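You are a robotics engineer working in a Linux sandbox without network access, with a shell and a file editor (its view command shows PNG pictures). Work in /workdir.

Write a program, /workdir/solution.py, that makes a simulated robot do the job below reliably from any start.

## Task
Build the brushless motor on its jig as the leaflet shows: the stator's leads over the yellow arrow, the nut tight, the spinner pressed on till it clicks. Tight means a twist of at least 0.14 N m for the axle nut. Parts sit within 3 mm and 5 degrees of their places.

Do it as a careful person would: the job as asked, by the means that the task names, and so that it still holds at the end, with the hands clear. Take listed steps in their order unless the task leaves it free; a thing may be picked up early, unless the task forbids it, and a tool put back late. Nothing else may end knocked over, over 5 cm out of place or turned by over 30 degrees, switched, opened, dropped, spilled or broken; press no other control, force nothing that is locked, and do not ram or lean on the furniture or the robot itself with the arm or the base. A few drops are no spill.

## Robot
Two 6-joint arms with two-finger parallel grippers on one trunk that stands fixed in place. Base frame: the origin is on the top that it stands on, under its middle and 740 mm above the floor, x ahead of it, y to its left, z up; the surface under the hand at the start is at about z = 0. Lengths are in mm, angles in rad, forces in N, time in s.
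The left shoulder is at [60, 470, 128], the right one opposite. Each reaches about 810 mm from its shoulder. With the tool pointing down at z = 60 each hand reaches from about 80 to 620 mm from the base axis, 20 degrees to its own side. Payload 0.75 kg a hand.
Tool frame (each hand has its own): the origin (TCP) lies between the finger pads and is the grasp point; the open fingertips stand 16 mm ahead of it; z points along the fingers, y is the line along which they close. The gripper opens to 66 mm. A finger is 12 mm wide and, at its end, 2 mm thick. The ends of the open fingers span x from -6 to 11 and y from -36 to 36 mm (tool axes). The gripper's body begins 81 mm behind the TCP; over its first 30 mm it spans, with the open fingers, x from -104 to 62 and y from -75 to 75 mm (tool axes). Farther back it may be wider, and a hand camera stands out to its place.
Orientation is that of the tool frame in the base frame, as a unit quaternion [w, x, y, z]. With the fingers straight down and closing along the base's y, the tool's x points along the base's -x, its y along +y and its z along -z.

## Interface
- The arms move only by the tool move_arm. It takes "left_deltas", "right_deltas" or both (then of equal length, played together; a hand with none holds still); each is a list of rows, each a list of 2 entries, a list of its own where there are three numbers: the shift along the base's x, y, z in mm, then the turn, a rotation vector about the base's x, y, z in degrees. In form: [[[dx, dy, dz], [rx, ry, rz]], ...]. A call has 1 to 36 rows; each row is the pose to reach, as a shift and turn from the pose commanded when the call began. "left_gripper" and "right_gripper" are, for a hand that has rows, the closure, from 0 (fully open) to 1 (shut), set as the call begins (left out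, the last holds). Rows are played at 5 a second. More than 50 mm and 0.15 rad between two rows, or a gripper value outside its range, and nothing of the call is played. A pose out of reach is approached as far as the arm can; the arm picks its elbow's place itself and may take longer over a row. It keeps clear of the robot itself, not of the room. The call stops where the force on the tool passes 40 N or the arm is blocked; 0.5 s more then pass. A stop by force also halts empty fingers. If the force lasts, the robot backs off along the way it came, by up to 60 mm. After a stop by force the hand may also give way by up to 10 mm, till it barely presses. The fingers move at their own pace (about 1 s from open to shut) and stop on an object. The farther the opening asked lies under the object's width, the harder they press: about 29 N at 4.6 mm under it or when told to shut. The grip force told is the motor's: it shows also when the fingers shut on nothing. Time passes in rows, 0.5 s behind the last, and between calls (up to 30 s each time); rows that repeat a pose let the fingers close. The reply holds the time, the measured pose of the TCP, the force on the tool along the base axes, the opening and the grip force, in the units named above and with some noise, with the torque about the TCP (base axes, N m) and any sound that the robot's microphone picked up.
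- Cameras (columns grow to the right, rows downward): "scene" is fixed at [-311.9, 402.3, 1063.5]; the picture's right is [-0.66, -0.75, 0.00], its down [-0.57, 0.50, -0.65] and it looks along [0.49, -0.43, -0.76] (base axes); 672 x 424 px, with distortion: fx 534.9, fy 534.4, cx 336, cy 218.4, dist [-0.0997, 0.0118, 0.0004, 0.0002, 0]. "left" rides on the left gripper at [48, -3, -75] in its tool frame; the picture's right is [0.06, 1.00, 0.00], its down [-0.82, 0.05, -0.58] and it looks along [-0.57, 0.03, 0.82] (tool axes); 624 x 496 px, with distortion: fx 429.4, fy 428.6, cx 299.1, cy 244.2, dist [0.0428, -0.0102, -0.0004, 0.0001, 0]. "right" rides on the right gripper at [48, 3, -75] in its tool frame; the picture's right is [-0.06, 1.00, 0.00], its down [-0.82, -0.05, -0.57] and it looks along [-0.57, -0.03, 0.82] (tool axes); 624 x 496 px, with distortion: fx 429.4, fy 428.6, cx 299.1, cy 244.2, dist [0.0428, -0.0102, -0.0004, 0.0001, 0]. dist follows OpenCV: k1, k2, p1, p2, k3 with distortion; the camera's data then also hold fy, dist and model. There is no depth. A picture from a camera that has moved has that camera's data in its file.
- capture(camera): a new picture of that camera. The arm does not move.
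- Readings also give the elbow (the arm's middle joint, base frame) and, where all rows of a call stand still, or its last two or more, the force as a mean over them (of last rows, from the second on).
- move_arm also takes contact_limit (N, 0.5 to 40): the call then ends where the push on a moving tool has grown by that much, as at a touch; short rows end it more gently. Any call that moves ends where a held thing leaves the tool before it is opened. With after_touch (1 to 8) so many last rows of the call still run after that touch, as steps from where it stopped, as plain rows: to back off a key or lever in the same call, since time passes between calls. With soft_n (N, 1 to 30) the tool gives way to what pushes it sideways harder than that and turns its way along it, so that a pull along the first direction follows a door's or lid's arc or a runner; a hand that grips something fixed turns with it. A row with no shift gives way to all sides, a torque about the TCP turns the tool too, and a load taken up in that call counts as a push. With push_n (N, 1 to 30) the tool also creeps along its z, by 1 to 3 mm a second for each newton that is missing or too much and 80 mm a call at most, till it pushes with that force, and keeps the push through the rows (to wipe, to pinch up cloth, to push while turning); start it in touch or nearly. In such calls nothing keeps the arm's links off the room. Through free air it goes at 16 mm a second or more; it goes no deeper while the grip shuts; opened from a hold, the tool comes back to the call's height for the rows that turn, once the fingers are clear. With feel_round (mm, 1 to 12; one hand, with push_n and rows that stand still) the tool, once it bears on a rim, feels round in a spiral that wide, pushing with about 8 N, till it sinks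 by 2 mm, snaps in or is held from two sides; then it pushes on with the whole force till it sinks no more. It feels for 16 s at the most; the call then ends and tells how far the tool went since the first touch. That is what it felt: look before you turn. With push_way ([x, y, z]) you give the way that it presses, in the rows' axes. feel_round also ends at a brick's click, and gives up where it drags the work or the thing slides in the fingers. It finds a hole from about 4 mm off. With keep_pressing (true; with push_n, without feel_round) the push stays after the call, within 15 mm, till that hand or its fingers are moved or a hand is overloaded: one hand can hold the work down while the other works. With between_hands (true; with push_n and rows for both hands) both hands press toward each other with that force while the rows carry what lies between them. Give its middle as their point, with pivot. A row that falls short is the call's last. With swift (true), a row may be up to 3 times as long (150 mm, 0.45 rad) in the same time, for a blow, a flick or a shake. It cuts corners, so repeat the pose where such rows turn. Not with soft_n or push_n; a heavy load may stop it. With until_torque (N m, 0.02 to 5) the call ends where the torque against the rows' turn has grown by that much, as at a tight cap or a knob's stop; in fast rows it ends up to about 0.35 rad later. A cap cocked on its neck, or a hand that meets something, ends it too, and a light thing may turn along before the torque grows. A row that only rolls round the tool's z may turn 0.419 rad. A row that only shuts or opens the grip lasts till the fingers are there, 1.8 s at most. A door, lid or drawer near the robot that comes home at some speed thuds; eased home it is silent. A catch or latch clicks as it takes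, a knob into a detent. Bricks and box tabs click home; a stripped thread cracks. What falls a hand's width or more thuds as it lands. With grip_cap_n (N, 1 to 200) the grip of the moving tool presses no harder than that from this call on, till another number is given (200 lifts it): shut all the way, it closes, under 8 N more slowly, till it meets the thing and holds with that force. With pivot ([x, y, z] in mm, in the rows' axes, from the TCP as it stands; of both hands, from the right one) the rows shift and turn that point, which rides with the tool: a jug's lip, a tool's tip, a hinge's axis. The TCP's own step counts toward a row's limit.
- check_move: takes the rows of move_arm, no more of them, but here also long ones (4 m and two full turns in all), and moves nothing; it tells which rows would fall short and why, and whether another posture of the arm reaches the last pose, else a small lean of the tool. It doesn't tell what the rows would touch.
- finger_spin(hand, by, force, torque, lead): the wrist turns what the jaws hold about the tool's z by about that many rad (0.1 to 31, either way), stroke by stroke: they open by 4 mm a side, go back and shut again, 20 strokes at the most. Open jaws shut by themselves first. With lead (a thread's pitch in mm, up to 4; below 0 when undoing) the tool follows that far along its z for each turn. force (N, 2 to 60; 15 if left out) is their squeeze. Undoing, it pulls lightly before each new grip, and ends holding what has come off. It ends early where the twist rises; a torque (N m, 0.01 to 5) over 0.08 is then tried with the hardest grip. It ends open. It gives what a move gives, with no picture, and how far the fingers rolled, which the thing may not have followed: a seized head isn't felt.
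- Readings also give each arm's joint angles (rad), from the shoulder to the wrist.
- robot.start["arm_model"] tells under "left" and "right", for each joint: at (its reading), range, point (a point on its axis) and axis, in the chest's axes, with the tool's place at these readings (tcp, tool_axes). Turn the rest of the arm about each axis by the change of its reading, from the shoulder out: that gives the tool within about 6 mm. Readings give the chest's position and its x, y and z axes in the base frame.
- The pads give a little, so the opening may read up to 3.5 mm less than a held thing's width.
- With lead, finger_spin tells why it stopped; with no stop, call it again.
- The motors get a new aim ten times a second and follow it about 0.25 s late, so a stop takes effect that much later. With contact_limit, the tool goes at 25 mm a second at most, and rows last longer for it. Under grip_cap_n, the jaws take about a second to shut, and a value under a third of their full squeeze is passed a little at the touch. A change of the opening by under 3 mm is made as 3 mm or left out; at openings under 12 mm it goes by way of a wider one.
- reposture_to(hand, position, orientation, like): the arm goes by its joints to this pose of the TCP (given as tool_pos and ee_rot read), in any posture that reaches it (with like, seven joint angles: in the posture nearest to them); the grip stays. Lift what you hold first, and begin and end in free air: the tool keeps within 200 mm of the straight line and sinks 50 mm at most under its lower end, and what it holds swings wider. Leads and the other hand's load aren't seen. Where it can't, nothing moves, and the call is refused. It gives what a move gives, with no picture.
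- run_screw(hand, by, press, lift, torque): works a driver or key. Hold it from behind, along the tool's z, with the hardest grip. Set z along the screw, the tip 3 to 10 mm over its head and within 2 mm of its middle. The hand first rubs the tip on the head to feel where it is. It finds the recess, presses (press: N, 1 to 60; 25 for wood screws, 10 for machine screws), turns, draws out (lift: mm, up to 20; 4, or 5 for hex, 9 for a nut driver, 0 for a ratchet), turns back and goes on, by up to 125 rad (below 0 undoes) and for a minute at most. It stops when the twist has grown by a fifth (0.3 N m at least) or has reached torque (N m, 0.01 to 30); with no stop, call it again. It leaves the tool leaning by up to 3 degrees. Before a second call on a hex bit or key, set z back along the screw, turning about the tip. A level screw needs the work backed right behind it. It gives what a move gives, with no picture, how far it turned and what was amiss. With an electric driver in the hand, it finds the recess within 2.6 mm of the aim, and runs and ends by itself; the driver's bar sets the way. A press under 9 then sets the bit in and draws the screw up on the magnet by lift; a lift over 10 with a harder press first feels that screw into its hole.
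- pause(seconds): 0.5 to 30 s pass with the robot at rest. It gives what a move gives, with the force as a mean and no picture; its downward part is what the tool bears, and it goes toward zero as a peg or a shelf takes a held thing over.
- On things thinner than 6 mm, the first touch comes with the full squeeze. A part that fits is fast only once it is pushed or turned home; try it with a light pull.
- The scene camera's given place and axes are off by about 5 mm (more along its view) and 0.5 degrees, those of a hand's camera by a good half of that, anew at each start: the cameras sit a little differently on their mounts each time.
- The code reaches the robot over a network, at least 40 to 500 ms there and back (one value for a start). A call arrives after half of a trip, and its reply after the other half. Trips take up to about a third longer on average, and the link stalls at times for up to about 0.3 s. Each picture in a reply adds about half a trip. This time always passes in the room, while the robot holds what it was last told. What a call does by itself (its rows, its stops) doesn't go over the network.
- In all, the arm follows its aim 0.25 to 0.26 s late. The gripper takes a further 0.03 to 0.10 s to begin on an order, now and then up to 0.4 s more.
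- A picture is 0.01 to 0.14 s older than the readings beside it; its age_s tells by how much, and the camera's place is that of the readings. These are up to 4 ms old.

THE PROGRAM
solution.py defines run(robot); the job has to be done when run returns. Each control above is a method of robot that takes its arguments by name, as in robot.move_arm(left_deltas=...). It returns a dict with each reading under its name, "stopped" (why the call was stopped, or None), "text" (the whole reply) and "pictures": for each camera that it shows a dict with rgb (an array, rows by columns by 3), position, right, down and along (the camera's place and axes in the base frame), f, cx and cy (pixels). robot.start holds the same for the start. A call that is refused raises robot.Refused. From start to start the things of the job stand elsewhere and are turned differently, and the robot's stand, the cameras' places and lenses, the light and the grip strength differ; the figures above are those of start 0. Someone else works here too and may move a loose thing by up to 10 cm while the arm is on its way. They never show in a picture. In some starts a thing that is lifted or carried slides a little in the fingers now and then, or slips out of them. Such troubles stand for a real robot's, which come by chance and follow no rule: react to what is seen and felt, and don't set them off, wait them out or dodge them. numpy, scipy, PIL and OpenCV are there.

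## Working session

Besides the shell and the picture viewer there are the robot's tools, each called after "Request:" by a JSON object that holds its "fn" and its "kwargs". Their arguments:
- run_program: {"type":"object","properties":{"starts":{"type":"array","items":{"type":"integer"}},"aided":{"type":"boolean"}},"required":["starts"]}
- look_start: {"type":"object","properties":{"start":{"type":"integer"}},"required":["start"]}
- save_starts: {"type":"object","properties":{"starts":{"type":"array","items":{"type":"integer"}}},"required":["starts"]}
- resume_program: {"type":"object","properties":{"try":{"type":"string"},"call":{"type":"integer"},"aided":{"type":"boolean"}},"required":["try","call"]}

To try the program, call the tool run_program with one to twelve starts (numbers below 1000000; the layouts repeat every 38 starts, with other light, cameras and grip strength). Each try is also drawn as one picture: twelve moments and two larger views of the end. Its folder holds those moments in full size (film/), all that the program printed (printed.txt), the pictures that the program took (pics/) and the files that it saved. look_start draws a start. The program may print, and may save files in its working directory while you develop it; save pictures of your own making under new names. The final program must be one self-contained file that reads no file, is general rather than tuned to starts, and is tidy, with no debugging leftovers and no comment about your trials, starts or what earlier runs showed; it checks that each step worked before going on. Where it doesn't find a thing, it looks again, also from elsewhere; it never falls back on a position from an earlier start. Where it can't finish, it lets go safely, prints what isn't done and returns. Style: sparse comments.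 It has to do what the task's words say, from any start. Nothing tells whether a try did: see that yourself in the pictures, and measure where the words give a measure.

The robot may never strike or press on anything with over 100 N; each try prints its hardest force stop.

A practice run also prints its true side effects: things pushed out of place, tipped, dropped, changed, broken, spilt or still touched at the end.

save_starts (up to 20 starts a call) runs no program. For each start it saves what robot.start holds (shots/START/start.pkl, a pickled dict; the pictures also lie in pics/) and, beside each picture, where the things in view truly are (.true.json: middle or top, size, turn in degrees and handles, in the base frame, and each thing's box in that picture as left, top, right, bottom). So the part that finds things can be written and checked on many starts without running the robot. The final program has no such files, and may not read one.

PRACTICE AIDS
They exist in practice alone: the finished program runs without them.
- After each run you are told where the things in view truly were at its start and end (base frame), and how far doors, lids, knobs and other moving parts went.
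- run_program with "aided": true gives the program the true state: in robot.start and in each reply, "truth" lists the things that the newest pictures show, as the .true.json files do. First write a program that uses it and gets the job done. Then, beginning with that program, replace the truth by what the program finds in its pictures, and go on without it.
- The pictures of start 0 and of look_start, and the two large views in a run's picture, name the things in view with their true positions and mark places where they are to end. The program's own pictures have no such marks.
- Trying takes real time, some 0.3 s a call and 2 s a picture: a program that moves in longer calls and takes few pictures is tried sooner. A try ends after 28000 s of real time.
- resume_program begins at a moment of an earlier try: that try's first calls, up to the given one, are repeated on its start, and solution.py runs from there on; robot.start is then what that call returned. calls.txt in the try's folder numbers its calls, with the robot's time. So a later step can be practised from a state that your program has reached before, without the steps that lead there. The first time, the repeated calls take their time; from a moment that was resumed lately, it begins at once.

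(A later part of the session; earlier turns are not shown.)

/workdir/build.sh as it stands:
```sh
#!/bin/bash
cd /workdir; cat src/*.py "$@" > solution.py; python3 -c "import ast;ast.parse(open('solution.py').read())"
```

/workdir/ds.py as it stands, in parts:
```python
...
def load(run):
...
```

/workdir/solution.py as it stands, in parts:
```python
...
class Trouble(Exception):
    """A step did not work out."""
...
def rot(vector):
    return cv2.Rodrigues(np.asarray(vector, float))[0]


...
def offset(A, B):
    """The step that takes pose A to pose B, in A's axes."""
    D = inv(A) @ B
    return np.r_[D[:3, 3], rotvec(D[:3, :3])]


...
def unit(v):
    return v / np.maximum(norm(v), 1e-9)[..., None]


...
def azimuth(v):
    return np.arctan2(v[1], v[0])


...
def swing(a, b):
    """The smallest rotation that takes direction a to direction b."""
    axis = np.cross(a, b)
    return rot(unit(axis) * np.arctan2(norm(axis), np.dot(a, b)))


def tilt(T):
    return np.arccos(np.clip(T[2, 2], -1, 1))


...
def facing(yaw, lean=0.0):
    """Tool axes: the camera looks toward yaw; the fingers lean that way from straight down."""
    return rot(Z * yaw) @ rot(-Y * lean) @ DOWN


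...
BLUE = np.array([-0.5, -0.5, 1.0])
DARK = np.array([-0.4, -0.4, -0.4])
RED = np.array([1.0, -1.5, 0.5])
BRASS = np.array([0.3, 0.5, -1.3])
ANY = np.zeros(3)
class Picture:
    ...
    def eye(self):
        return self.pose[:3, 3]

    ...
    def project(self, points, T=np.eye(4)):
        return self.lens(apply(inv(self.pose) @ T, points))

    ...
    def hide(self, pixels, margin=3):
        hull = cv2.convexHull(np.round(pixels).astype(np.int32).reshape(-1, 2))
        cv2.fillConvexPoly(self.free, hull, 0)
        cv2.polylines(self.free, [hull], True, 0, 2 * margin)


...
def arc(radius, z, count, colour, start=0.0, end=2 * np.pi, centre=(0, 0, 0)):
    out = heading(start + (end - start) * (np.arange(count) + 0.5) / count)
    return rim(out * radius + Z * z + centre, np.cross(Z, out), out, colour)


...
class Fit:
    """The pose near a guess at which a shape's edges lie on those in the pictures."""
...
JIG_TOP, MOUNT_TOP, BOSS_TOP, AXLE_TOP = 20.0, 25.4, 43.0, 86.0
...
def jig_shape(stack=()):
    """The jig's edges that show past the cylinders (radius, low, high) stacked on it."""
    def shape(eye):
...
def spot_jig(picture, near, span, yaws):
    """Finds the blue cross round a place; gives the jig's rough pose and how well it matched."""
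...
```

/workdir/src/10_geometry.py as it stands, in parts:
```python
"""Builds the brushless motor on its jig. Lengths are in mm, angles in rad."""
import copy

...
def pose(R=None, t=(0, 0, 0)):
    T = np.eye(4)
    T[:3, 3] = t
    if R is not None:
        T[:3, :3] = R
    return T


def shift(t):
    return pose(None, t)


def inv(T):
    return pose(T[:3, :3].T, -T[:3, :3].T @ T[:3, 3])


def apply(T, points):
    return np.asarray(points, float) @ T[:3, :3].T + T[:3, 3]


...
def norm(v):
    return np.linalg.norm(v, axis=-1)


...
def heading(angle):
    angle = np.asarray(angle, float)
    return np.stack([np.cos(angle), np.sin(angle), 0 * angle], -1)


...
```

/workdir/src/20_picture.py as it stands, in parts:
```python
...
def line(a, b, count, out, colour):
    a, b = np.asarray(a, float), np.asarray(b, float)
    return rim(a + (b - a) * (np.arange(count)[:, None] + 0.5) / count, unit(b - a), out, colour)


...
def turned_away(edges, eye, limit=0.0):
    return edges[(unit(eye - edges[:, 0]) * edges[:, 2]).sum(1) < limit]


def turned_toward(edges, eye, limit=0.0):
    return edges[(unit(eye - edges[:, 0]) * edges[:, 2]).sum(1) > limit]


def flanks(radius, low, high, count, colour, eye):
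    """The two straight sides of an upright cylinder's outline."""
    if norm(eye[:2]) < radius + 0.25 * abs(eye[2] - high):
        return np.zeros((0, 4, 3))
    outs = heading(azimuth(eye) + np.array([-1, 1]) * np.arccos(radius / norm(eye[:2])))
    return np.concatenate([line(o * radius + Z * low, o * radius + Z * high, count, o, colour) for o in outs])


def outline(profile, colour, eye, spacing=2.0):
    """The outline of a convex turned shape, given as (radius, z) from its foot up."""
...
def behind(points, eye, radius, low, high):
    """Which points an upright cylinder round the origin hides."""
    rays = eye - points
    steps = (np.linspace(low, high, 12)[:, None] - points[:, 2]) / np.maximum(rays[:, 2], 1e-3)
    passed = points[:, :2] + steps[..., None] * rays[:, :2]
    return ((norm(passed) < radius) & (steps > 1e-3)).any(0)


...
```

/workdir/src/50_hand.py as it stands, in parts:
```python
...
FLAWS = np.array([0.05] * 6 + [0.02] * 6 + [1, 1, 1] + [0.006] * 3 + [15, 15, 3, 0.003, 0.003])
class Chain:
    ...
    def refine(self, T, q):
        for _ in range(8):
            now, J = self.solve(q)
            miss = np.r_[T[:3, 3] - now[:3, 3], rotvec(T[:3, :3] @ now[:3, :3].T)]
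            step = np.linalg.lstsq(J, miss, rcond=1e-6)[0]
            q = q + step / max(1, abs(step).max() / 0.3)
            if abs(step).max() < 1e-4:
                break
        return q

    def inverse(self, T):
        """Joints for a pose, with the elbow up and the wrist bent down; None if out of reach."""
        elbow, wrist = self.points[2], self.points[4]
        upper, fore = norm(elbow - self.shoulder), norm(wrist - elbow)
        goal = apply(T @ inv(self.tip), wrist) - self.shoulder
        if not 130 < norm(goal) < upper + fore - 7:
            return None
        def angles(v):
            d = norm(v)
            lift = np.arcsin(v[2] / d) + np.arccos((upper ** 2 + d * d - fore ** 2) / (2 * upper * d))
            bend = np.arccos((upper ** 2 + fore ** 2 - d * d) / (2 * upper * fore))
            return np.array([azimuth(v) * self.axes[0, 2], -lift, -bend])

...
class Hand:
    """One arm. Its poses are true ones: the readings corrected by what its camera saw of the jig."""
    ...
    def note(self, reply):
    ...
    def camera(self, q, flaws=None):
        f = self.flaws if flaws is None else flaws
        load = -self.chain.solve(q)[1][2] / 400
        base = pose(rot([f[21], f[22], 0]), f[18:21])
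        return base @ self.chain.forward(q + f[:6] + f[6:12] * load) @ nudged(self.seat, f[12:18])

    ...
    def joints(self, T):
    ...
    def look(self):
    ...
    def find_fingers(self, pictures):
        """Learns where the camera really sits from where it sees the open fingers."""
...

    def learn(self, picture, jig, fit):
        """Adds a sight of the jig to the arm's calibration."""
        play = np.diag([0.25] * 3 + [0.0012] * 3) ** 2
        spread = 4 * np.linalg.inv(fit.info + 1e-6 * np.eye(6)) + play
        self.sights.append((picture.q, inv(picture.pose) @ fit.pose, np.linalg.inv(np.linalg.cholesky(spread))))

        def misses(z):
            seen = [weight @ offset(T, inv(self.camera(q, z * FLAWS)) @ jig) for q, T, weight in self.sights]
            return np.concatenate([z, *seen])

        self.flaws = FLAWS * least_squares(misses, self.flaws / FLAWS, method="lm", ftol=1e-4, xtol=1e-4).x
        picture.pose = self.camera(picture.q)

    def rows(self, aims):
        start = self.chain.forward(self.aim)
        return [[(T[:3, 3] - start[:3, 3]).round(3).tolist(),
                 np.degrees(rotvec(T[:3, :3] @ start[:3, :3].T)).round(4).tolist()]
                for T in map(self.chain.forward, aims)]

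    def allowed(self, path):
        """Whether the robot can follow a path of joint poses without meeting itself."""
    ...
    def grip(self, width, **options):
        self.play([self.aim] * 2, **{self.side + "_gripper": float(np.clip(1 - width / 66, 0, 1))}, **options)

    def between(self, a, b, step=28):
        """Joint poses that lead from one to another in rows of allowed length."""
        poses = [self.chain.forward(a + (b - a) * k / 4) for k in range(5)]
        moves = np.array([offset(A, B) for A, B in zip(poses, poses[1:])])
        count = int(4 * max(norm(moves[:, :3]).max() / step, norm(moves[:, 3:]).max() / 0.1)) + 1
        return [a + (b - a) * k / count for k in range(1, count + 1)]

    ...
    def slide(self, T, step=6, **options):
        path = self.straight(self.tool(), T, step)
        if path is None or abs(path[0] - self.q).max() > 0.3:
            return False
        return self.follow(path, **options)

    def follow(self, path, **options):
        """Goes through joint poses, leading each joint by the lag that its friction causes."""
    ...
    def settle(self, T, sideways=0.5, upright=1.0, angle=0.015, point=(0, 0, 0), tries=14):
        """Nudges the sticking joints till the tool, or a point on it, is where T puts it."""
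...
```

View /workdir/pics/m.png

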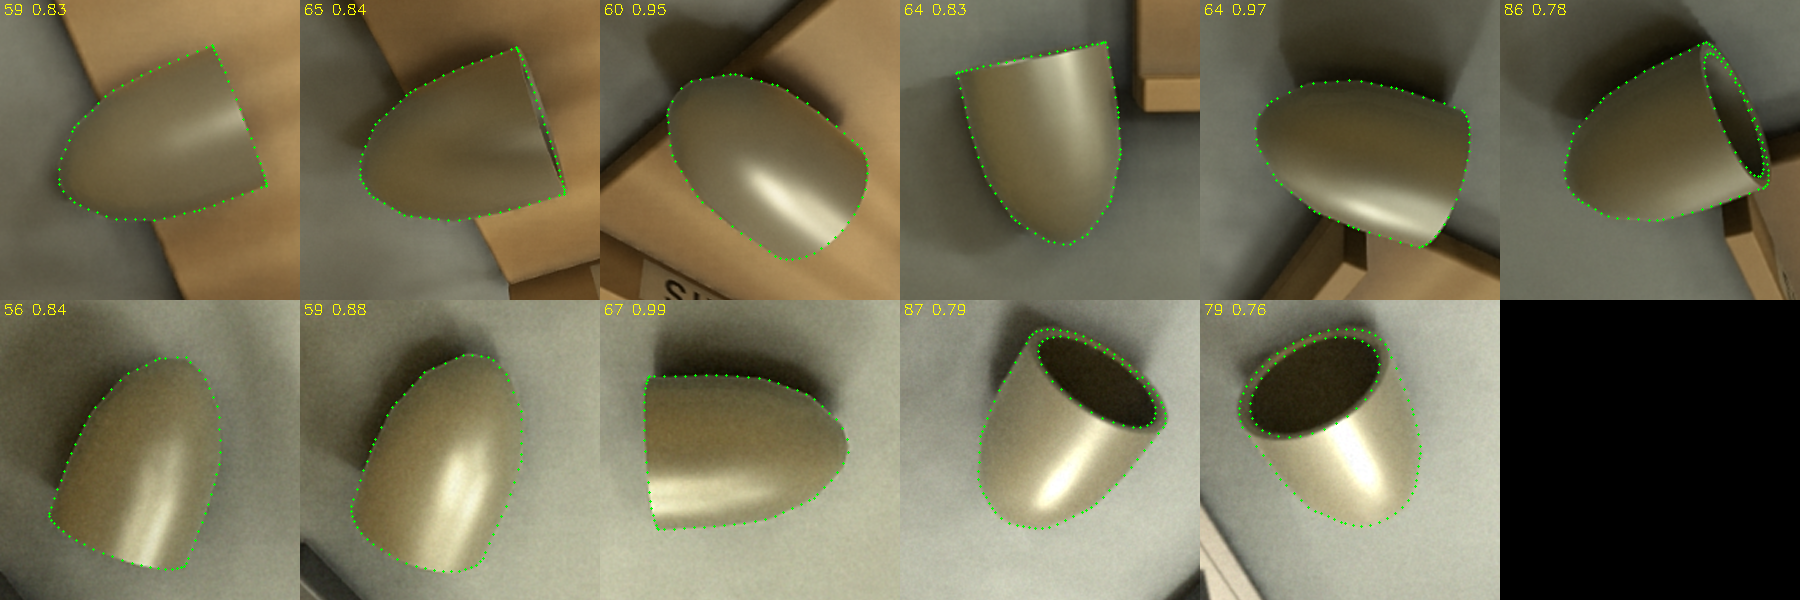

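```bash
cd /workdir && ls runs/008_start9 runs/008_start9/pics | head -30; df -h . | tail -1; du -sh runs
cat > src/40_parts.py <<'E'


# ---------------------------------------------------------------- the parts
# A part's frame lies in the middle of its foot, with z along its bore.

def stator_shape(eye):
    edges = []
    for angle in (np.arange(12) + 0.5) * np.pi / 6:
        u, v = heading(angle), heading(angle + np.pi / 2)
        edges.append(line(u * 20.9 - 2 * v + Z * 17.7, u * 20.9 + 2 * v + Z * 17.7, 2, u, COPPER))
        edges.append(line(u * 13.75 - 2 * v + Z * 18, u * 13.75 + 2 * v + Z * 18, 2, -u, COPPER))
        for side in (v, -v):
            edge = side * 3.44 + Z * 17.7
            edges.append(turned_away(line(u * 16 + edge, u * 19 + edge, 2, side, COPPER), eye))
    leads = np.concatenate([line((26, 5.77, 2.66), (35, 5.77, 2.66), 8, Y, BLUE),
                            line((26, -5.77, 2.66), (35, -5.77, 2.66), 8, -Y, RED)])
    return np.concatenate([*edges, leads[~behind(leads[:, 0], eye, 23.5, 0, 18)]])


def bearing_shape(eye):
    return np.concatenate([arc(11.23, 8, 36, RED), arc(7.48, 8, 24, -RED)])


def spacer_shape(eye):
    return np.concatenate([outline([(7.8, 0), (7.8, 8.4)], BRASS, eye, 1.5),
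                           turned_toward(arc(5.2, 8.4, 20, -BRASS), eye)])


def bell_shape(eye):
    ring = arc(28.24, 19.2, 48, BLUE)
    return np.concatenate([ring[~behind(ring[:, 0], eye, 18, 19.2, 41)], arc(8.31, 41, 24, ANY),
                           turned_away(arc(16.47, 41, 36, ANY), eye, 0.05), flanks(16.47, 27, 38, 4, ANY, eye)])


def collar_shape(eye):
    return np.concatenate([outline([(10.84, 3.3), (10.84, 10)], RED, eye),
                           turned_toward(arc(5.31, 10, 20, -RED), eye)])


def nut_shape(eye):
    return outline([(12.29, 0), (12.29, 12.5)], DARK, eye)


def spinner_shape(eye):
    edges = outline([(19.8, 0), (19.5, 18.5), (18.1, 29.5), (13.3, 41.2), (6, 48.7), (0.5, 51.3)], ANY, eye, 2.5)
    return np.concatenate([edges, arc(16.8, 0, 36, DARK)]) if eye[2] < -25 else edges


class Part:
    """waist is the width that the fingers grip, tips how far over its foot they end."""

    def __init__(self, name, shape, radius, height, waist, tips):
        self.name, self.shape, self.radius, self.height = name, shape, radius, height
        self.waist, self.tips = waist, tips
        self.middle = Z * height / 2


STATOR = Part("stator", stator_shape, 23.5, 18, 45, 5)
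BEARING = Part("bearing", bearing_shape, 13, 8, 26, 2)
SPACER = Part("spacer", spacer_shape, 7.8, 9, 15.6, 2)
BELL = Part("rotor bell", bell_shape, 28.3, 41, 33, 25)
COLLAR = Part("collar", collar_shape, 10.9, 10, 21.6, 4.2)
NUT = Part("nut", nut_shape, 12.5, 13, 24.5, 3)
SPINNER = Part("spinner", spinner_shape, 19.8, 51.3, 39, 12)
E
cat > src/60_room.py <<'E'


# ---------------------------------------------------------------- keeping clear

class Solid:
    """A box, or a cylinder along z, between two corners in some frame."""

    def __init__(self, T, low, high, turned=False):
        low, high = np.array(low, float), np.array(high, float)
        self.into, self.half, self.turned = inv(T @ shift((low + high) / 2)), (high - low) / 2, turned

    def distance(self, points):
        local = abs(apply(self.into, points))
        gaps = local - self.half
        if self.turned:
            gaps = np.stack([norm(local[..., :2]) - self.half[0], gaps[..., 2]], -1)
        return norm(np.maximum(gaps, 0)) + np.minimum(gaps.max(-1), 0)


def cylinder(T, radius, low, high):
    return Solid(T, (-radius, -radius, low), (radius, radius, high), True)


def part_solids(part, T):
    if part is BELL:
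        return [cylinder(T, 28.3, 0, 20), cylinder(T, 16.5, 20, 41)]
    leads = [Solid(T, (20, -6, 0), (44, 6, 5))] if part is STATOR else []
    return [cylinder(T, part.radius, 0, part.height)] + leads


def lattice(low, high, step):
    axes = [np.linspace(a, b, int(np.ceil((b - a) / step)) + 1) for a, b in zip(low, high)]
    return np.stack(np.meshgrid(*axes), -1).reshape(-1, 3)


@functools.lru_cache
def gripper_balls(width):
    """Balls (x, y, z, radius) that cover the gripper, in the tool's frame."""
    balls = []
    for depth in (0, 3, 7, 12, 18, 25, 33, 42, 52, 63, 74):
        front, thick = 8.7 + 0.22 * depth + max(0, depth - 40) * 0.7, 1.8 + 0.37 * min(depth, 55)
        points = lattice((-1.4 - 0.167 * depth, 0, 0), (front, thick, 0), 5 + depth / 5)
        for s in (-1, 1):
            balls.append(np.c_[(points + [0, width / 2, 16 - depth]) * [1, s, 1], np.full(len(points), depth / 25)])
    for low, high, step in [((-22, -72, -108), (29, 72, -84), 19), ((32, -12, -93), (60, 12, -70), 14),
                            ((-103, -24, -152), (-20, 24, -103), 25)]:
        points = lattice(low, high, step)
        balls.append(np.c_[points, np.full(len(points), 8)])
    balls.append([[0, 0, z, 48] for z in (-150, -180, -210)])
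    return np.concatenate(balls)


def load_balls(part, held):
    rings = [arc(r, z, 12, ANY)[:, 0] for r in (part.radius, part.radius / 2) for z in (0, part.height / 2)]
    points = np.concatenate(rings + [[Z * part.height]] + ([[X * 33, X * 44]] if part is STATOR else []))
    return np.c_[apply(held, points), np.zeros(len(points))]


class Room:
    """What stands about, as lists of solids under names."""

    def __init__(self):
        base = np.eye(4)
        self.solids = {
            "table": [Solid(base, (-2000, -2000, -100), (2000, 2000, 0))],
            "walls": [Solid(base, (-2000, -900, 0), (2000, -640, 2000)),
                      Solid(base, (740, -2000, 0), (900, 2000, 2000))],
            "robot": [cylinder(base, 60, 0, 600)]
            + [cylinder(shift([60, y, 0]), r, 0, z) for y in (-470, 470) for r, z in ((105, 22), (65, 150))]}

    def gaps(self, poses, balls, skip=()):
        """The gap to each solid at each pose."""
        poses = np.reshape(poses, (-1, 4, 4))
        points = balls[:, :3] @ poses[:, :3, :3].transpose(0, 2, 1) + poses[:, None, :3, 3]
        solids = [solid for name, group in self.solids.items() if name not in skip for solid in group]
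        return np.array([(solid.distance(points) - balls[:, 3]).min(1) for solid in solids]).T

    def crowding(self, poses, balls, skip=(), room=8):
        """A cost for each pose that grows as things come near, and is infinite where they touch."""
        gaps = self.gaps(poses, balls, skip)
        return np.where(gaps.min(1) < 0.3, np.inf, (np.maximum(1 - gaps / room, 0) ** 2).sum(1))
E
sed -i 's/^import copy$/import copy\nimport functools/' src/10_geometry.py
```

```text
runs/008_start9:
calls.txt
dev.txt
film
film.png
log.pkl
pics
printed.txt
solution.py

runs/008_start9/pics:
000_left.json
000_left.png
000_right.json
000_right.png
000_scene.json
000_scene.png
004_right.json
004_right.png
006_right.json
006_right.png
009_right.json
009_right.png
011_right.json
011_right.png
015_right.json
015_right.png
018_right.json
018_right.png
020_right.json
/dev/vda        252G  2.0G   80G   3% /
421M	runs
```

```bash
cd /workdir && ls -la src && ./build.sh && python3 -c "import solution; print(len(solution.gripper_balls(40)))" && head -5 runs/008_start9/calls.txt
```

```text
total 52
drwxr-xr-x 2 agent agent  4096 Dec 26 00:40 .
drwxr-xr-x 7 agent agent  4096 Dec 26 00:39 ..
-rw-r--r-- 1 agent agent  1991 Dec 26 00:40 10_geometry.py
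-rw-r--r-- 1 agent agent  8591 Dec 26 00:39 20_picture.py
-rw-r--r-- 1 agent agent  3381 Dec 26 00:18 30_jig.py
-rw-r--r-- 1 agent agent  2672 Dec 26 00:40 40_parts.py
-rw-r--r-- 1 agent agent 12756 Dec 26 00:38 50_hand.py
-rw-r--r-- 1 agent agent  3704 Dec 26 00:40 60_room.py
393
1 4.2 s move_arm
2 6.4 s move_arm
3 6.5 s capture
4 8.9 s move_arm
5 9.0 s capture
```

```bash
cd /workdir && cat > src/65_moves.py <<'E'


# ---------------------------------------------------------------- planning moves

HOVER = 36.0
PAD = 3.6  # The middle of the finger pads lies this far toward the camera from the tool's axis.


def within_reach(hand, T):
    """Joints for a pose, or for one a little nearer to or farther from the shoulder."""
    outward = unit((T[:3, 3] - hand.chain.shoulder) * [1, 1, 0])
    for change in (0, -15, 15, -35, 35, -70, 70, -120):
        q = hand.joints(shift(outward * change) @ T)
        if q is not None:
            return q
    return None


def twist(hand, tools):
    """How far the wrist has to roll for these tool poses."""
    outward = unit((tools[..., :3, 3] - hand.chain.shoulder) * [1, 1, 0])
    return np.arccos(np.clip((tools[..., :3, 1] * np.cross(Z, outward)).sum(-1), -1, 1))


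def route(hand, room, goal, balls):
    """A clear path of joint poses to a goal, as low as it can be; None if there is none."""
    end, now = hand.joints(goal), hand.tool()
    if end is None:
        return None
    middle = pose(facing(0), [290, 0.5 * hand.chain.shoulder[1], 230])
    for height, detour in [(0, []), (70, []), (115, []), (150, []), (200, []), (260, []), (170, [middle])]:
        raised = [[shift(Z * (height - T[2, 3])) @ T] if T[2, 3] < height - 5 else [] for T in (now, goal)]
        stops = [hand.q, *(within_reach(hand, T) for T in raised[0] + detour + raised[1]), end]
        if any(q is None for q in stops):
            continue
        legs = list(zip(stops, stops[1:]))
        poses = np.array([now] + [hand.tool(q) for a, b in legs for q in hand.between(a, b, 10)])
        gaps = room.gaps(poses, balls)
        needed = [gaps[k] - 1 + 0.25 * norm(poses[:, :3, 3] - poses[k, :3, 3])[:, None] for k in (0, -1)]
        if (gaps >= np.minimum(12, np.minimum(*needed))).all():
            path = [q for a, b in legs for q in [a] + hand.between(a, b)][1:]
            if hand.allowed(path):
                return path
    return None


def viewpoint(hand, target, turn, lean, distance):
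    """The tool pose from which the camera sees a target just beyond the fingertips."""
    R = facing(azimuth(target - hand.chain.shoulder) + turn, lean)
    return pose(R, target - R @ (hand.seat[:3, 3] + distance * np.array([-0.45, 0, 0.893])))


def grasps(part):
    """Tool poses in a part's frame, with a cost for each."""
    yaws, leans = np.radians(np.arange(0, 360, 10)), np.radians([0, 8, -8, 15, -15, 23, -23])
    pad = np.array([PAD, 0, 13])
    if part is STATOR:
        yaws = [yaw for yaw in np.radians(np.arange(15, 360, 30)) if abs(np.sin(yaw)) < 0.8]
    if part is NUT:
        pad[0], leans = 0, [0]
    found = []
    for yaw in yaws:
        for lean in leans:
            R = facing(yaw, lean)
            found.append((pose(R, Z * (part.tips + 3 + 4 * abs(np.sin(lean))) - R @ pad), 12 * lean ** 2))
    return np.array([T for T, _ in found]), np.array([cost for _, cost in found])


def side_grasps(T):
    """Grasps on the lying spinner that leave it reachable from above once it is turned upright."""
    found = []
    for yaw in azimuth(T[2, :2]) + np.radians([0, 180, 12, -12, 168, 192]):
        for lean in np.radians(np.arange(-80, 81, 5)):
            R = facing(yaw, lean)
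            if (T[:3, :3] @ R)[2, 2] < -0.6:
                found.append((pose(R, Z * SPINNER.tips - R @ [PAD, 0, 8]),
                              2 * (abs(lean) - 0.95) ** 2 + 5 * abs((T[:3, :3] @ R)[2, 1])))
    return np.array([G for G, _ in found]), np.array([cost for _, cost in found])


def spun(T, count=24):
    return np.array([T @ pose(rot(Z * 2 * np.pi * k / count)) for k in range(count)])


def best_place(hand, room, part, held, places, rise):
    """The cheapest of a part's end poses that the hand can take it down to, and its cost."""
    tools = places @ inv(held)
    costs = room.crowding(tools, gripper_balls(part.waist + 6), [part]) + 0.5 * twist(hand, tools) ** 2
    for k in np.argsort(costs)[:40]:
        if costs[k] == np.inf:
            break
        ends = [hand.joints(shift(Z * up) @ tools[k]) for up in (-3, rise)]
        if all(q is not None and hand.chain.at_ease(q) for q in ends):
            return places[k], costs[k]
    return None, np.inf


def best_grasps(hand, room, part, T, choices, places, rise):
    """Grasps that are clear and in reach at both ends, as (cost, grasp, opening), best first."""
    options = []
    for spare, extra in ((15, 0), (9, 1.5)):
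        opening = min(66, round(part.waist + spare))
        tools = T @ choices[0]
        costs = choices[1] + extra + 0.15 * twist(hand, tools) ** 2
        for back in (0, 15, HOVER):
            costs = costs + room.crowding(tools @ shift(-Z * back), gripper_balls(opening), [part]) / 2
        options += [(cost, G, opening) for cost, G in zip(costs, choices[0]) if cost < np.inf]
    found = []
    for cost, G, opening in sorted(options, key=lambda option: option[0]):
        tool = T @ G
        ends = (hand.joints(U) for U in (tool, tool @ shift(-Z * HOVER), shift(Z * 30) @ tool))
        if all(q is not None and hand.chain.at_ease(q) for q in ends):
            cost += best_place(hand, room, part, inv(G), places, rise)[1]
            if cost < np.inf:
                found.append((cost, G, opening))
            if len(found) == 6:
                break
    return sorted(found, key=lambda option: option[0])
E
python3 - <<'E'
s=open('/workdir/src/50_hand.py').read()
s=s.replace('''        return q


def finger_shape''','''        return q

    def at_ease(self, q):
        """Whether there is room left for small corrections round these joint angles."""
        return q[4] > 0.3 and q[2] > 0.55 and (q > self.low + 0.13).all() and (q < self.high - 0.11).all()


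def finger_shape''')
open('/workdir/src/50_hand.py','w').write(s)
E
./build.sh; python3 - <<'E'
import pickle,time
from solution import *
np.set_printoptions(suppress=True,precision=2,linewidth=200)
class FR: start=pickle.load(open('/workdir/shots/0/start.pkl','rb'))
h=Hand(FR,'right')
for d in (130,160,200,300,400,500,560,580,590,600,610):
    print(d,[h.chain.inverse(pose(facing(0,l),[60+d,-470,z])) for l,z in((0,25),(0,60),(.26,60))])
t=time.time(); [h.joints(pose(facing(0),[300,-200,50])) for _ in range(100)]; print((time.time()-t)/100)
E
```

```text
130 [array([ 0.  , -0.53,  2.8 , -0.  ,  0.88,  0.  ]), array([ 0.  , -0.65,  2.72, -0.  ,  1.07,  0.  ]), array([ 0.  , -0.92,  2.85, -0.  ,  0.96,  0.  ])]
160 [array([ 0.  , -0.4 ,  2.71, -0.  ,  0.83,  0.  ]), array([ 0.  , -0.51,  2.64, -0.  ,  1.01,  0.  ]), array([ 0.  , -0.74,  2.78, -0.  ,  0.84,  0.  ])]
200 [array([ 0.  , -0.25,  2.59, -0.  ,  0.8 ,  0.  ]), array([ 0.  , -0.35,  2.53, -0.  ,  0.97,  0.  ]), array([ 0.  , -0.54,  2.69, -0.  ,  0.74,  0.  ])]
300 [array([ 0.  ,  0.05,  2.24, -0.  ,  0.84,  0.  ]), array([ 0.  , -0.02,  2.2 , -0.  ,  0.97,  0.  ]), array([ 0.  , -0.17,  2.38, -0.  ,  0.67,  0.  ])]
400 [array([ 0.  ,  0.32,  1.84, -0.  ,  0.97,  0.  ]), array([ 0.  ,  0.26,  1.8 , -0.  ,  1.08,  0.  ]), array([ 0.  ,  0.13,  2.02, -0.  ,  0.73,  0.  ])]
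500 [array([ 0.  ,  0.62,  1.34, -0.  ,  1.18,  0.  ]), array([ 0.  ,  0.57,  1.29, -0.  ,  1.27,  0.  ]), array([ 0.  ,  0.42,  1.58, -0.  ,  0.88,  0.  ])]
560 [array([ 0.  ,  0.85,  0.9 , -0.  ,  1.38,  0.  ]), array([ 0.  ,  0.83,  0.83, -0.  ,  1.48,  0.  ]), array([ 0.  ,  0.61,  1.25, -0.  ,  1.02,  0.  ])]
580 [array([ 0.  ,  0.97,  0.68, -0.  ,  1.49,  0.  ]), array([ 0.  ,  0.96,  0.58, -0.  ,  1.6 ,  0.  ]), array([ 0.  ,  0.69,  1.11, -0.  ,  1.08,  0.  ])]
590 [array([ 0.  ,  1.05,  0.52, -0.  ,  1.57,  0.  ]), None, array([ 0.  ,  0.73,  1.04, -0.  ,  1.11,  0.  ])]
600 [None, None, array([ 0.  ,  0.77,  0.96, -0.  ,  1.15,  0.  ])]
610 [None, None, array([ 0.  ,  0.82,  0.86, -0.  ,  1.19,  0.  ])]
0.0015665459632873534
```

```bash
cd /workdir && sed -i 's/q\[2\] > 0.55/q[2] > 0.65/' src/50_hand.py && cat > build.sh <<'E'
#!/bin/bash
# build.sh final | build.sh [dev files]; lines ending in "#dev" are dropped from the final build
cd /workdir
if [ "$1" = final ]; then cat src/*.py | grep -v '#dev$' > solution.py; else cat src/*.py "$@" > solution.py; fi
python3 -c "import ast;ast.parse(open('solution.py').read())"
E
cat > src/70_job.py <<'E'


# ---------------------------------------------------------------- handling

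LOOSE, CLOSE = [6, 6, 6, 0.15, 0.15, 0.15], [2.5, 2.5, 2.5, 0.05, 0.05, 0.05]
PARKING = {"left": pose(facing(0), [330, 450, 260]), "right": pose(facing(0), [330, -450, 260])}


def refit(picture, part, T, slack, reaches=(10, 7, 4, 3, 2, 2)):
    slack = slack if part is STATOR else [*slack[:5], 1e-3]
    return Fit([picture], part.shape, T, slack, reaches)


class Bench:
    """The two hands and what is known of the things round them."""

    def __init__(self, robot):
        self.robot = robot
        self.right, self.left = Hand(robot, "right"), Hand(robot, "left")
        self.room = Room()
        self.jig = None
        self.stack = []

    def set_jig(self, T):
        self.jig = T
        self.room.solids["jig"] = [Solid(T, (-50, -60, 0), (50, 60, JIG_TOP)), cylinder(T, 42, 0, 26),
                                   cylinder(T, 5, 0, AXLE_TOP)]

    def travel(self, hand, goal, part=None, held=None):
        balls = gripper_balls(round(hand.width))
        if part:
            balls = np.concatenate([balls, load_balls(part, held)])
        path = route(hand, self.room, goal, balls)
        done = path is not None and hand.follow(path)
        say("travel", hand.side, goal[:3, 3], path and len(path), done, hand.tool()[:3, 3] - goal[:3, 3], hand.reply["stopped"]) #dev
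        return done

    def view(self, hand, target, wishes):
        """A picture of a target from the first of some (turn, lean, distance) that can be reached."""
        for wish in wishes:
            T = viewpoint(hand, target, *wish)
            sight = np.linspace(apply(T, hand.seat[:3, 3]), target, 12)[:-3]
            if (hand.joints(T) is not None and self.room.gaps(T, gripper_balls(66)).min() > 15
                    and self.room.gaps(np.eye(4), np.c_[sight, np.zeros(9)], ["jig"]).min() > 5
                    and self.travel(hand, T)):
                return hand.look()
        return None

    def calibrate(self, hand):
        """Learns an arm's flaws by looking at the jig from several sides."""
        if hand is self.right:
            views = [[(turn, lean, distance)] for turn, lean, distance in [
                (0, 0, 320), (0, -0.3, 215), (1.2, 0.1, 210), (2.3, -0.1, 210), (0, 0.1, 205),
                (-1.2, 0.1, 210), (-2.3, -0.1, 210), (-0.6, -0.2, 270), (0.5, 0.45, 230)]]
        else:
            views = [[(turn, lean + more, distance + 150 * more) for more in np.arange(0, 0.65, 0.1)]
                     for turn, lean, distance in [(0, 0.1, 340), (0.35, 0.3, 290), (-0.35, 0.3, 290),
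                                                  (0, 0.5, 260), (0, 0.2, 250)]]
        pictures = []
        for wishes in views:
            picture = self.view(hand, apply(self.jig, Z * 35), wishes)
            if picture is None:
                continue
            pictures.append(picture)
            if len(pictures) == 1:
                hand.find_fingers(pictures)
                picture.pose = hand.camera(picture.q)
            guess = self.jig
            if len(hand.sights) < 3:
                guess = spot_jig(picture, self.jig[:3, 3], 60, azimuth(self.jig[:3, 0]) + np.arange(-2, 3) * 0.07)[0]
            fit = Fit([picture], jig_shape(self.stack), guess, [30, 30, 30, 0.1, 0.1, 0.1], (10, 7, 5, 3, 2, 2))
            say("cal", hand.side, fit.hits, fit.quality, offset(self.jig, fit.pose) * DEG) #dev
            if fit.quality > 0.55 and fit.hits > 40:
                hand.learn(picture, self.jig, fit)
        if len(hand.sights) < 2 or not hand.find_fingers(pictures):
            raise Trouble(f"the {hand.side} arm could not take its bearings from the jig")
        hand.learn()
        say("flaws", hand.flaws[:12] * 1000, hand.flaws[12:15], hand.flaws[15:18] * 1000, hand.flaws[18:], offset(hand.mount, hand.seat) * DEG, hand.bias) #dev

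    def take(self, hand, part, T, grasp, opening):
        """Grips a part and lifts it; gives its pose in the hand."""
        hand.grip(opening)
        if not self.travel(hand, T @ grasp @ shift(-Z * HOVER)):
            raise Trouble(f"no way to the {part.name}")
        for slack, back in ((LOOSE, 4), (CLOSE, 0)):
            fit = refit(hand.look(), part, T, slack)
            say("take", part.name, fit.hits, fit.quality, offset(T, fit.pose) * DEG, "truth", truth(part, fit.pose)) #dev
            if fit.quality < 0.6:
                raise Trouble(f"the {part.name} is not where it was")
            T = fit.pose
            if back:
                hand.slide(T @ grasp @ shift(-Z * back))
        ok = hand.settle(T @ grasp, 0.7, 0.8, 0.02, (PAD, 0, 13))
        say("settled", ok, offset(T @ grasp, hand.tool()) * DEG, hand.force) #dev
        hand.grip(0)
        say("gripped", hand.width, hand.reply[hand.side + "_grasp_force"], offset(T @ grasp, hand.tool()) * DEG, hand.force) #dev
        held = inv(hand.tool()) @ T
        del self.room.solids[part]
        hand.slide(shift(Z * 28) @ hand.tool())
        return self.check_hold(hand, part, held, hand.look())

    def check_hold(self, hand, part, held, picture):
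        if hand.width < part.waist - 8:
            raise Trouble(f"the {part.name} is not in the hand")
        tool = hand.tool()
        fit = refit(picture, part, tool @ held, [3, 3, 3, 0.08, 0.08, 0.08])
        say("hold", part.name, hand.width, fit.hits, fit.quality, offset(held, inv(tool) @ fit.pose) * DEG, "truth", truth(part, fit.pose)) #dev
        if fit.quality < 0.55:
            raise Trouble(f"the {part.name} has turned in the hand")
        return inv(tool) @ fit.pose

    def sight_jig(self, picture, part=None, T=None):
        """The jig's pose as this picture has it, leaving out what a part at T covers."""
        view = copy.copy(picture)
        view.free = picture.free.copy()
        if part:
            view.hide(view.project(np.concatenate([arc(part.radius + 1, z, 16, ANY)[:, 0] for z in (0, part.height)]), T))
        fit = Fit([view], jig_shape(self.stack), self.jig, [1.5, 1.5, 1, 0.004, 0.004, 0.006], (7, 5, 3, 2, 2))
        say("jig", fit.hits, fit.quality, offset(self.jig, fit.pose) * DEG) #dev
        return fit.pose if fit.quality > 0.5 and fit.hits > 20 else self.jig

    def line_up(self, hand, part, held, place, height):
        """Brings the held part's foot over the axle at a height; gives the pose in the hand and the jig's."""
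        spin = pose((inv(self.jig) @ place)[:3, :3])
        for _ in range(4):
            picture = hand.look()
            held = self.check_hold(hand, part, held, picture)
            jig = self.sight_jig(picture, part, hand.tool() @ held)
            miss = offset(jig @ shift(Z * height) @ spin, hand.tool() @ held)
            say("miss", miss * DEG) #dev
            if norm(miss[:2]) < 0.6 and abs(miss[2]) < 1.5 and norm(miss[3:5]) < 0.025:
                break
            hand.settle(jig @ shift(Z * height) @ spin @ inv(held), 0.4, 1.0, 0.012, held[:3, 3])
        return held, jig
E
python3 - <<'E'
s=open('/workdir/src/50_hand.py').read()
a=s.index('    def learn(self'); b=s.index('    def rows(self')
s=s[:a]+'''    def learn(self, picture=None, jig=None, fit=None):
        """Works out the arm's flaws, with a new sight of the jig if there is one."""
        if picture:
            play = np.diag([0.25] * 3 + [0.0012] * 3) ** 2
            spread = 4 * np.linalg.inv(fit.info + 1e-6 * np.eye(6)) + play
            weight = np.linalg.inv(np.linalg.cholesky(spread))
            self.sights.append((picture.q, inv(picture.pose) @ fit.pose, jig, weight))

        def misses(z):
            seen = [weight @ offset(T, inv(self.camera(q, z * FLAWS)) @ jig) for q, T, jig, weight in self.sights]
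            return np.concatenate([z, *seen])

        self.flaws = FLAWS * least_squares(misses, self.flaws / FLAWS, method="lm", ftol=1e-4, xtol=1e-4).x

'''+s[b:]
open('/workdir/src/50_hand.py','w').write(s)
E
cat > devlog.py <<'E'


import pickle as _pk, time as _tm, traceback as _tb
DEG=np.array([1,1,1,57.3,57.3,57.3])
NAMES={'stator':'wound stator','bearing':'ball bearing','spacer':'brass spacer','rotor bell':'rotor bell','collar':'axle collar','nut':'axle nut','spinner':'spinner cap'}
SPY=None
class Spy:
    def __init__(s,robot):
        global SPY; SPY=s
        s._r=robot; s.start=robot.start; s.Refused=robot.Refused; s.log=[]; s.truth=robot.start.get('truth'); s.n=0; s.f=open('dev.txt','w'); s.fits=[]; s.shots=[]
    def __getattr__(s,name):
        fn=getattr(s._r,name)
        def call(**kw):
            o=fn(**kw); s.n+=1
            if 'truth' in o: s.truth=o['truth']
            s.log.append((s.n,name,kw,{k:(v if k!='pictures' else {c:{a:b for a,b in p.items() if a!='rgb'} for c,p in v.items()}) for k,v in o.items()}))
            for k in o:
                if 'sound' in k or 'heard' in k: say('SOUND',k,o[k])
            return o
        return call
    def save(s,**extra): _pk.dump(dict(start=dict(s.start),log=s.log,fits=s.fits,shots=s.shots,**extra),open('log.pkl','wb'))
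def say(*a):
    if SPY is None: return
    with np.printoptions(suppress=True,precision=1,floatmode='fixed',linewidth=200): print(f'[{SPY.n}]',*[round(float(x),2) if isinstance(x,float) else x for x in a],file=SPY.f,flush=True)
def truth(part,T):
    if SPY is None or not SPY.truth: return ''
    c=apply(T,part.middle+(X*11 if part is STATOR else 0)); ts=[t for t in SPY.truth if t['name']==NAMES[part.name]]
    if not ts: return None
    t=min(ts,key=lambda t:norm(c-t['centre'])); return f"{(c-t['centre']).round(1)} T{np.degrees(tilt(T)):.0f}/{t['tilt']}"
_look=Hand.look
def _look2(h):
    p=_look(h); p.n=SPY.n; p.side=h.side; SPY.shots.append((SPY.n,h.side,p.pose.copy(),h.width,h.seat.copy(),p.q.copy())); return p
Hand.look=_look2
_fit=Fit.__init__
def _fit2(f,pictures,shape,*a,**k):
    _fit(f,pictures,shape,*a,**k); p=pictures[0]
    if SPY is not None and hasattr(p,'n'): SPY.fits.append((p.n,getattr(shape,'__name__',''),p.project(shape(apply(inv(f.pose),p.eye))[:,0],f.pose).astype(np.float32),f.hits,f.quality,f.pose))
Fit.__init__=_fit2
E
cat > d2.py <<'E'
def true_pose(part,t):
    c=np.array(t['centre']); a=np.radians(t['yaw'])
    if part is SPINNER: return pose(swing(Z,heading(a)),c-heading(a)*25.5)
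    if part is STATOR: return pose(rot(Z*(a-np.pi/2)),c-heading(a-np.pi/2)*11-Z*9)
    return shift(c-part.middle)
def room_from_truth(b,T):
    for t in T:
        U=pose(rot(Z*np.radians(t['yaw'])),[*t['centre'][:2],0])
        if 'board' in t['name']: b.room.solids[t['name']]=[Solid(U,(-80,-95,0),(80,95,12)),Solid(U,(-90,80,0),(90,95,34))]
        if 'leaflet' in t['name']: b.room.solids['leaflet']=[Solid(U@shift([0,-98,0])@pose(rot(-X*.45)),(-210,0,0),(210,100,300))]
        if 'jig' in t['name']: b.set_jig(shift([*t['centre'][:2],0]))
SEQ=[(STATOR,25.4),(BEARING,43),(SPACER,51),(BEARING,60),(BELL,30),(COLLAR,68),(NUT,76),(SPINNER,60)]
def job(r):
    b=Bench(r); T0=r.truth; room_from_truth(b,T0); R=b.right
    b.travel(b.left,PARKING['left']); b.calibrate(R)
    where={}
    for k,(part,seat) in enumerate(SEQ):
        ts=sorted([t for t in T0 if t['name']==NAMES[part.name]],key=lambda t:t['centre'][1])
        where[k]=true_pose(part,ts[-1 if k==3 else 0]); b.room.solids[k]=part_solids(part,where[k])
    for k,(part,seat) in enumerate(SEQ):
        say('=====',part.name); T=where[k]; del b.room.solids[k]; b.room.solids[part]=part_solids(part,T); R.grip(66)
        p=b.view(R,apply(T,part.middle),[(t,l,d) for d in(190,240) for l in(0,.25,.5) for t in(0,.7,-.7,1.5,-1.5)])
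        ts=[t for t in r.truth if t['name']==NAMES[part.name]]
        if ts: T=true_pose(part,min(ts,key=lambda t:norm(t['centre']-T[:3,3])))
        T=refit(p,part,T,LOOSE).pose
        places=b.jig@shift(Z*seat); places=np.array([places@pose(rot(Z*np.pi))]) if part is STATOR else spun(places)
        rise=AXLE_TOP+14-seat+(6 if part is SPINNER else 0)
        G=best_grasps(R,b.room,part,T,side_grasps(T) if part is SPINNER else grasps(part),places,rise)
        say('grasps',[(round(c,1),round(float(np.degrees(np.arccos(-(T@g)[2,2])))),o) for c,g,o in G])
        held=b.take(R,part,T,G[0][1],G[0][2])
        place,_=best_place(R,b.room,part,held,places,rise)
        b.travel(R,shift(Z*rise)@place@inv(held),part,held)
        top=AXLE_TOP+4+(6 if part is SPINNER else 0)
        held,jig=b.line_up(R,part,held,place,top); spin=pose((inv(b.jig)@place)[:3,:3])
        for z in list(np.arange(top-7,seat+2,-7.))+[seat+1,seat-2]+([seat-6,seat-10,seat-14,seat-18] if part is SPINNER else []):
            ok=R.slide(jig@shift(Z*z)@spin@inv(held),3); say('down',z,ok,(inv(jig)@R.tool()@held)[:3,3],R.force,R.width,R.reply['stopped'])
        p=R.look(); f=refit(p,part,R.tool()@held,CLOSE); say('seated',f.quality,offset(b.jig,f.pose)*DEG,offset(held,inv(R.tool())@f.pose)*DEG,truth(part,f.pose),[t for t in r.truth if t['name']==NAMES[part.name]])
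        if part is NUT:
            for _ in range(3):
                o=r.finger_spin(hand='right',by=12,force=15,torque=.2,lead=1.25); R.note(o); R.aim=R.q+R.lag.mean(0)
                say('spin',{k:v for k,v in o.items() if not k.startswith(('left','chest','text','truth'))}); p=R.look(); say([t for t in r.truth if t['name']==NAMES[part.name]])
                if 'tight' in o['text'] or 'twist' in o['text']: break
        R.grip(part.waist+14); R.slide(shift(Z*(rise+6))@R.tool())
        p=R.look(); f=refit(p,part,f.pose,CLOSE); say('after',f.quality,offset(b.jig,f.pose)*DEG,[t for t in r.truth if t['name']==NAMES[part.name]])
        b.stack.append((part.radius,seat,seat+part.height) if part is not BELL else (28.3,seat,seat+20))
        if part is BELL: b.stack.append((16.5,seat+20,seat+41))
        b.room.solids['jig']+=part_solids(part,place)
    b.travel(R,PARKING['right'])
def run(robot):
    r=Spy(robot); t0=_tm.time()
    try: job(r)
    except Exception: say(_tb.format_exc())
    say('time',_tm.time()-t0,_tm.process_time()); r.save()
E
./build.sh devlog.py d2.py && python3 - <<'E'
import json,pickle,numpy as np
for s in range(38):
    T={}
    for c in ['scene','left','right']:
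        for t in json.load(open(f'/workdir/shots/{s}/pics/000_{c}.true.json'))['things']: T[(t['name'],tuple(t['centre']))]=t
    d=[(int(np.hypot(t['centre'][0]-60,t['centre'][1]+470)),t['tilt']) for t in T.values() if t['name'] in('wound stator','ball bearing','brass spacer')]
    print(s,len(T),d,end=' | ')
E
```

```text
0 12 [(590, 0), (668, 0), (566, 0), (600, 0)] | 1 12 [(537, 0), (567, 0), (494, 0), (569, 0)] | 2 11 [(703, 26), (656, 0), (550, 0), (564, 0)] | 3 11 [(546, 0), (655, 0), (552, 0), (580, 0)] | 4 12 [(667, 0), (640, 0), (541, 0), (582, 0)] | 5 9 [(402, 0), (534, 0), (571, 0)] | 6 12 [(644, 14), (627, 0), (531, 0), (497, 0)] | 7 12 [(533, 16), (636, 0), (533, 0), (560, 0)] | 8 9 [(599, 0), (502, 0), (549, 0)] | 9 12 [(666, 27), (592, 0), (509, 0), (574, 0)] | 10 12 [(678, 0), (605, 0), (503, 0), (537, 0)] | 11 12 [(363, 0), (595, 0), (516, 0), (586, 0)] | 12 11 [(435, 0), (631, 0), (527, 0), (554, 0)] | 13 12 [(509, 0), (585, 0), (483, 0), (513, 0)] | 14 11 [(320, 0), (522, 0), (434, 0), (497, 0)] | 15 12 [(607, 0), (565, 0), (480, 0), (544, 0)] | 16 11 [(510, 0), (593, 0), (496, 0), (543, 0)] | 17 11 [(697, 0), (572, 0), (472, 0), (512, 0)] | 18 11 [(567, 0), (472, 0), (376, 0), (427, 0)] | 19 12 [(599, 0), (566, 0), (481, 0), (546, 0)] | 20 11 [(536, 0), (622, 0), (518, 0), (541, 0)] | 21 12 [(562, 0), (650, 0), (556, 0), (608, 0)] | 22 12 [(534, 0), (645, 0), (542, 0), (569, 0)] | 23 11 [(712, 0), (570, 0), (497, 0), (575, 0)] | 24 11 [(653, 0), (578, 0), (480, 0), (523, 0)] | 25 12 [(542, 17), (642, 0), (542, 0), (523, 0)] | 26 12 [(701, 17), (634, 0), (531, 0), (562, 0)] | 27 12 [(640, 17), (588, 0), (487, 0), (522, 0)] | 28 12 [(635, 0), (596, 0), (492, 0), (512, 0)] | 29 11 [(654, 0), (596, 0), (490, 0), (499, 0)] | 30 12 [(676, 0), (668, 0), (563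, 0), (567, 0)] | 31 11 [(490, 0), (612, 0), (531, 0), (599, 0)] | 32 11 [(565, 0), (609, 0), (518, 0), (575, 0)] | 33 12 [(495, 0), (567, 0), (481, 0), (544, 0)] | 34 11 [(719, 0), (627, 0), (526, 0), (563, 0)] | 35 12 [(688, 0), (682, 0), (579, 0), (562, 0)] | 36 11 [(365, 0), (558, 0), (456, 0), (490, 0)] | 37 12 [(635, 5), (609, 0), (542, 0), (623, 0)] | 
```

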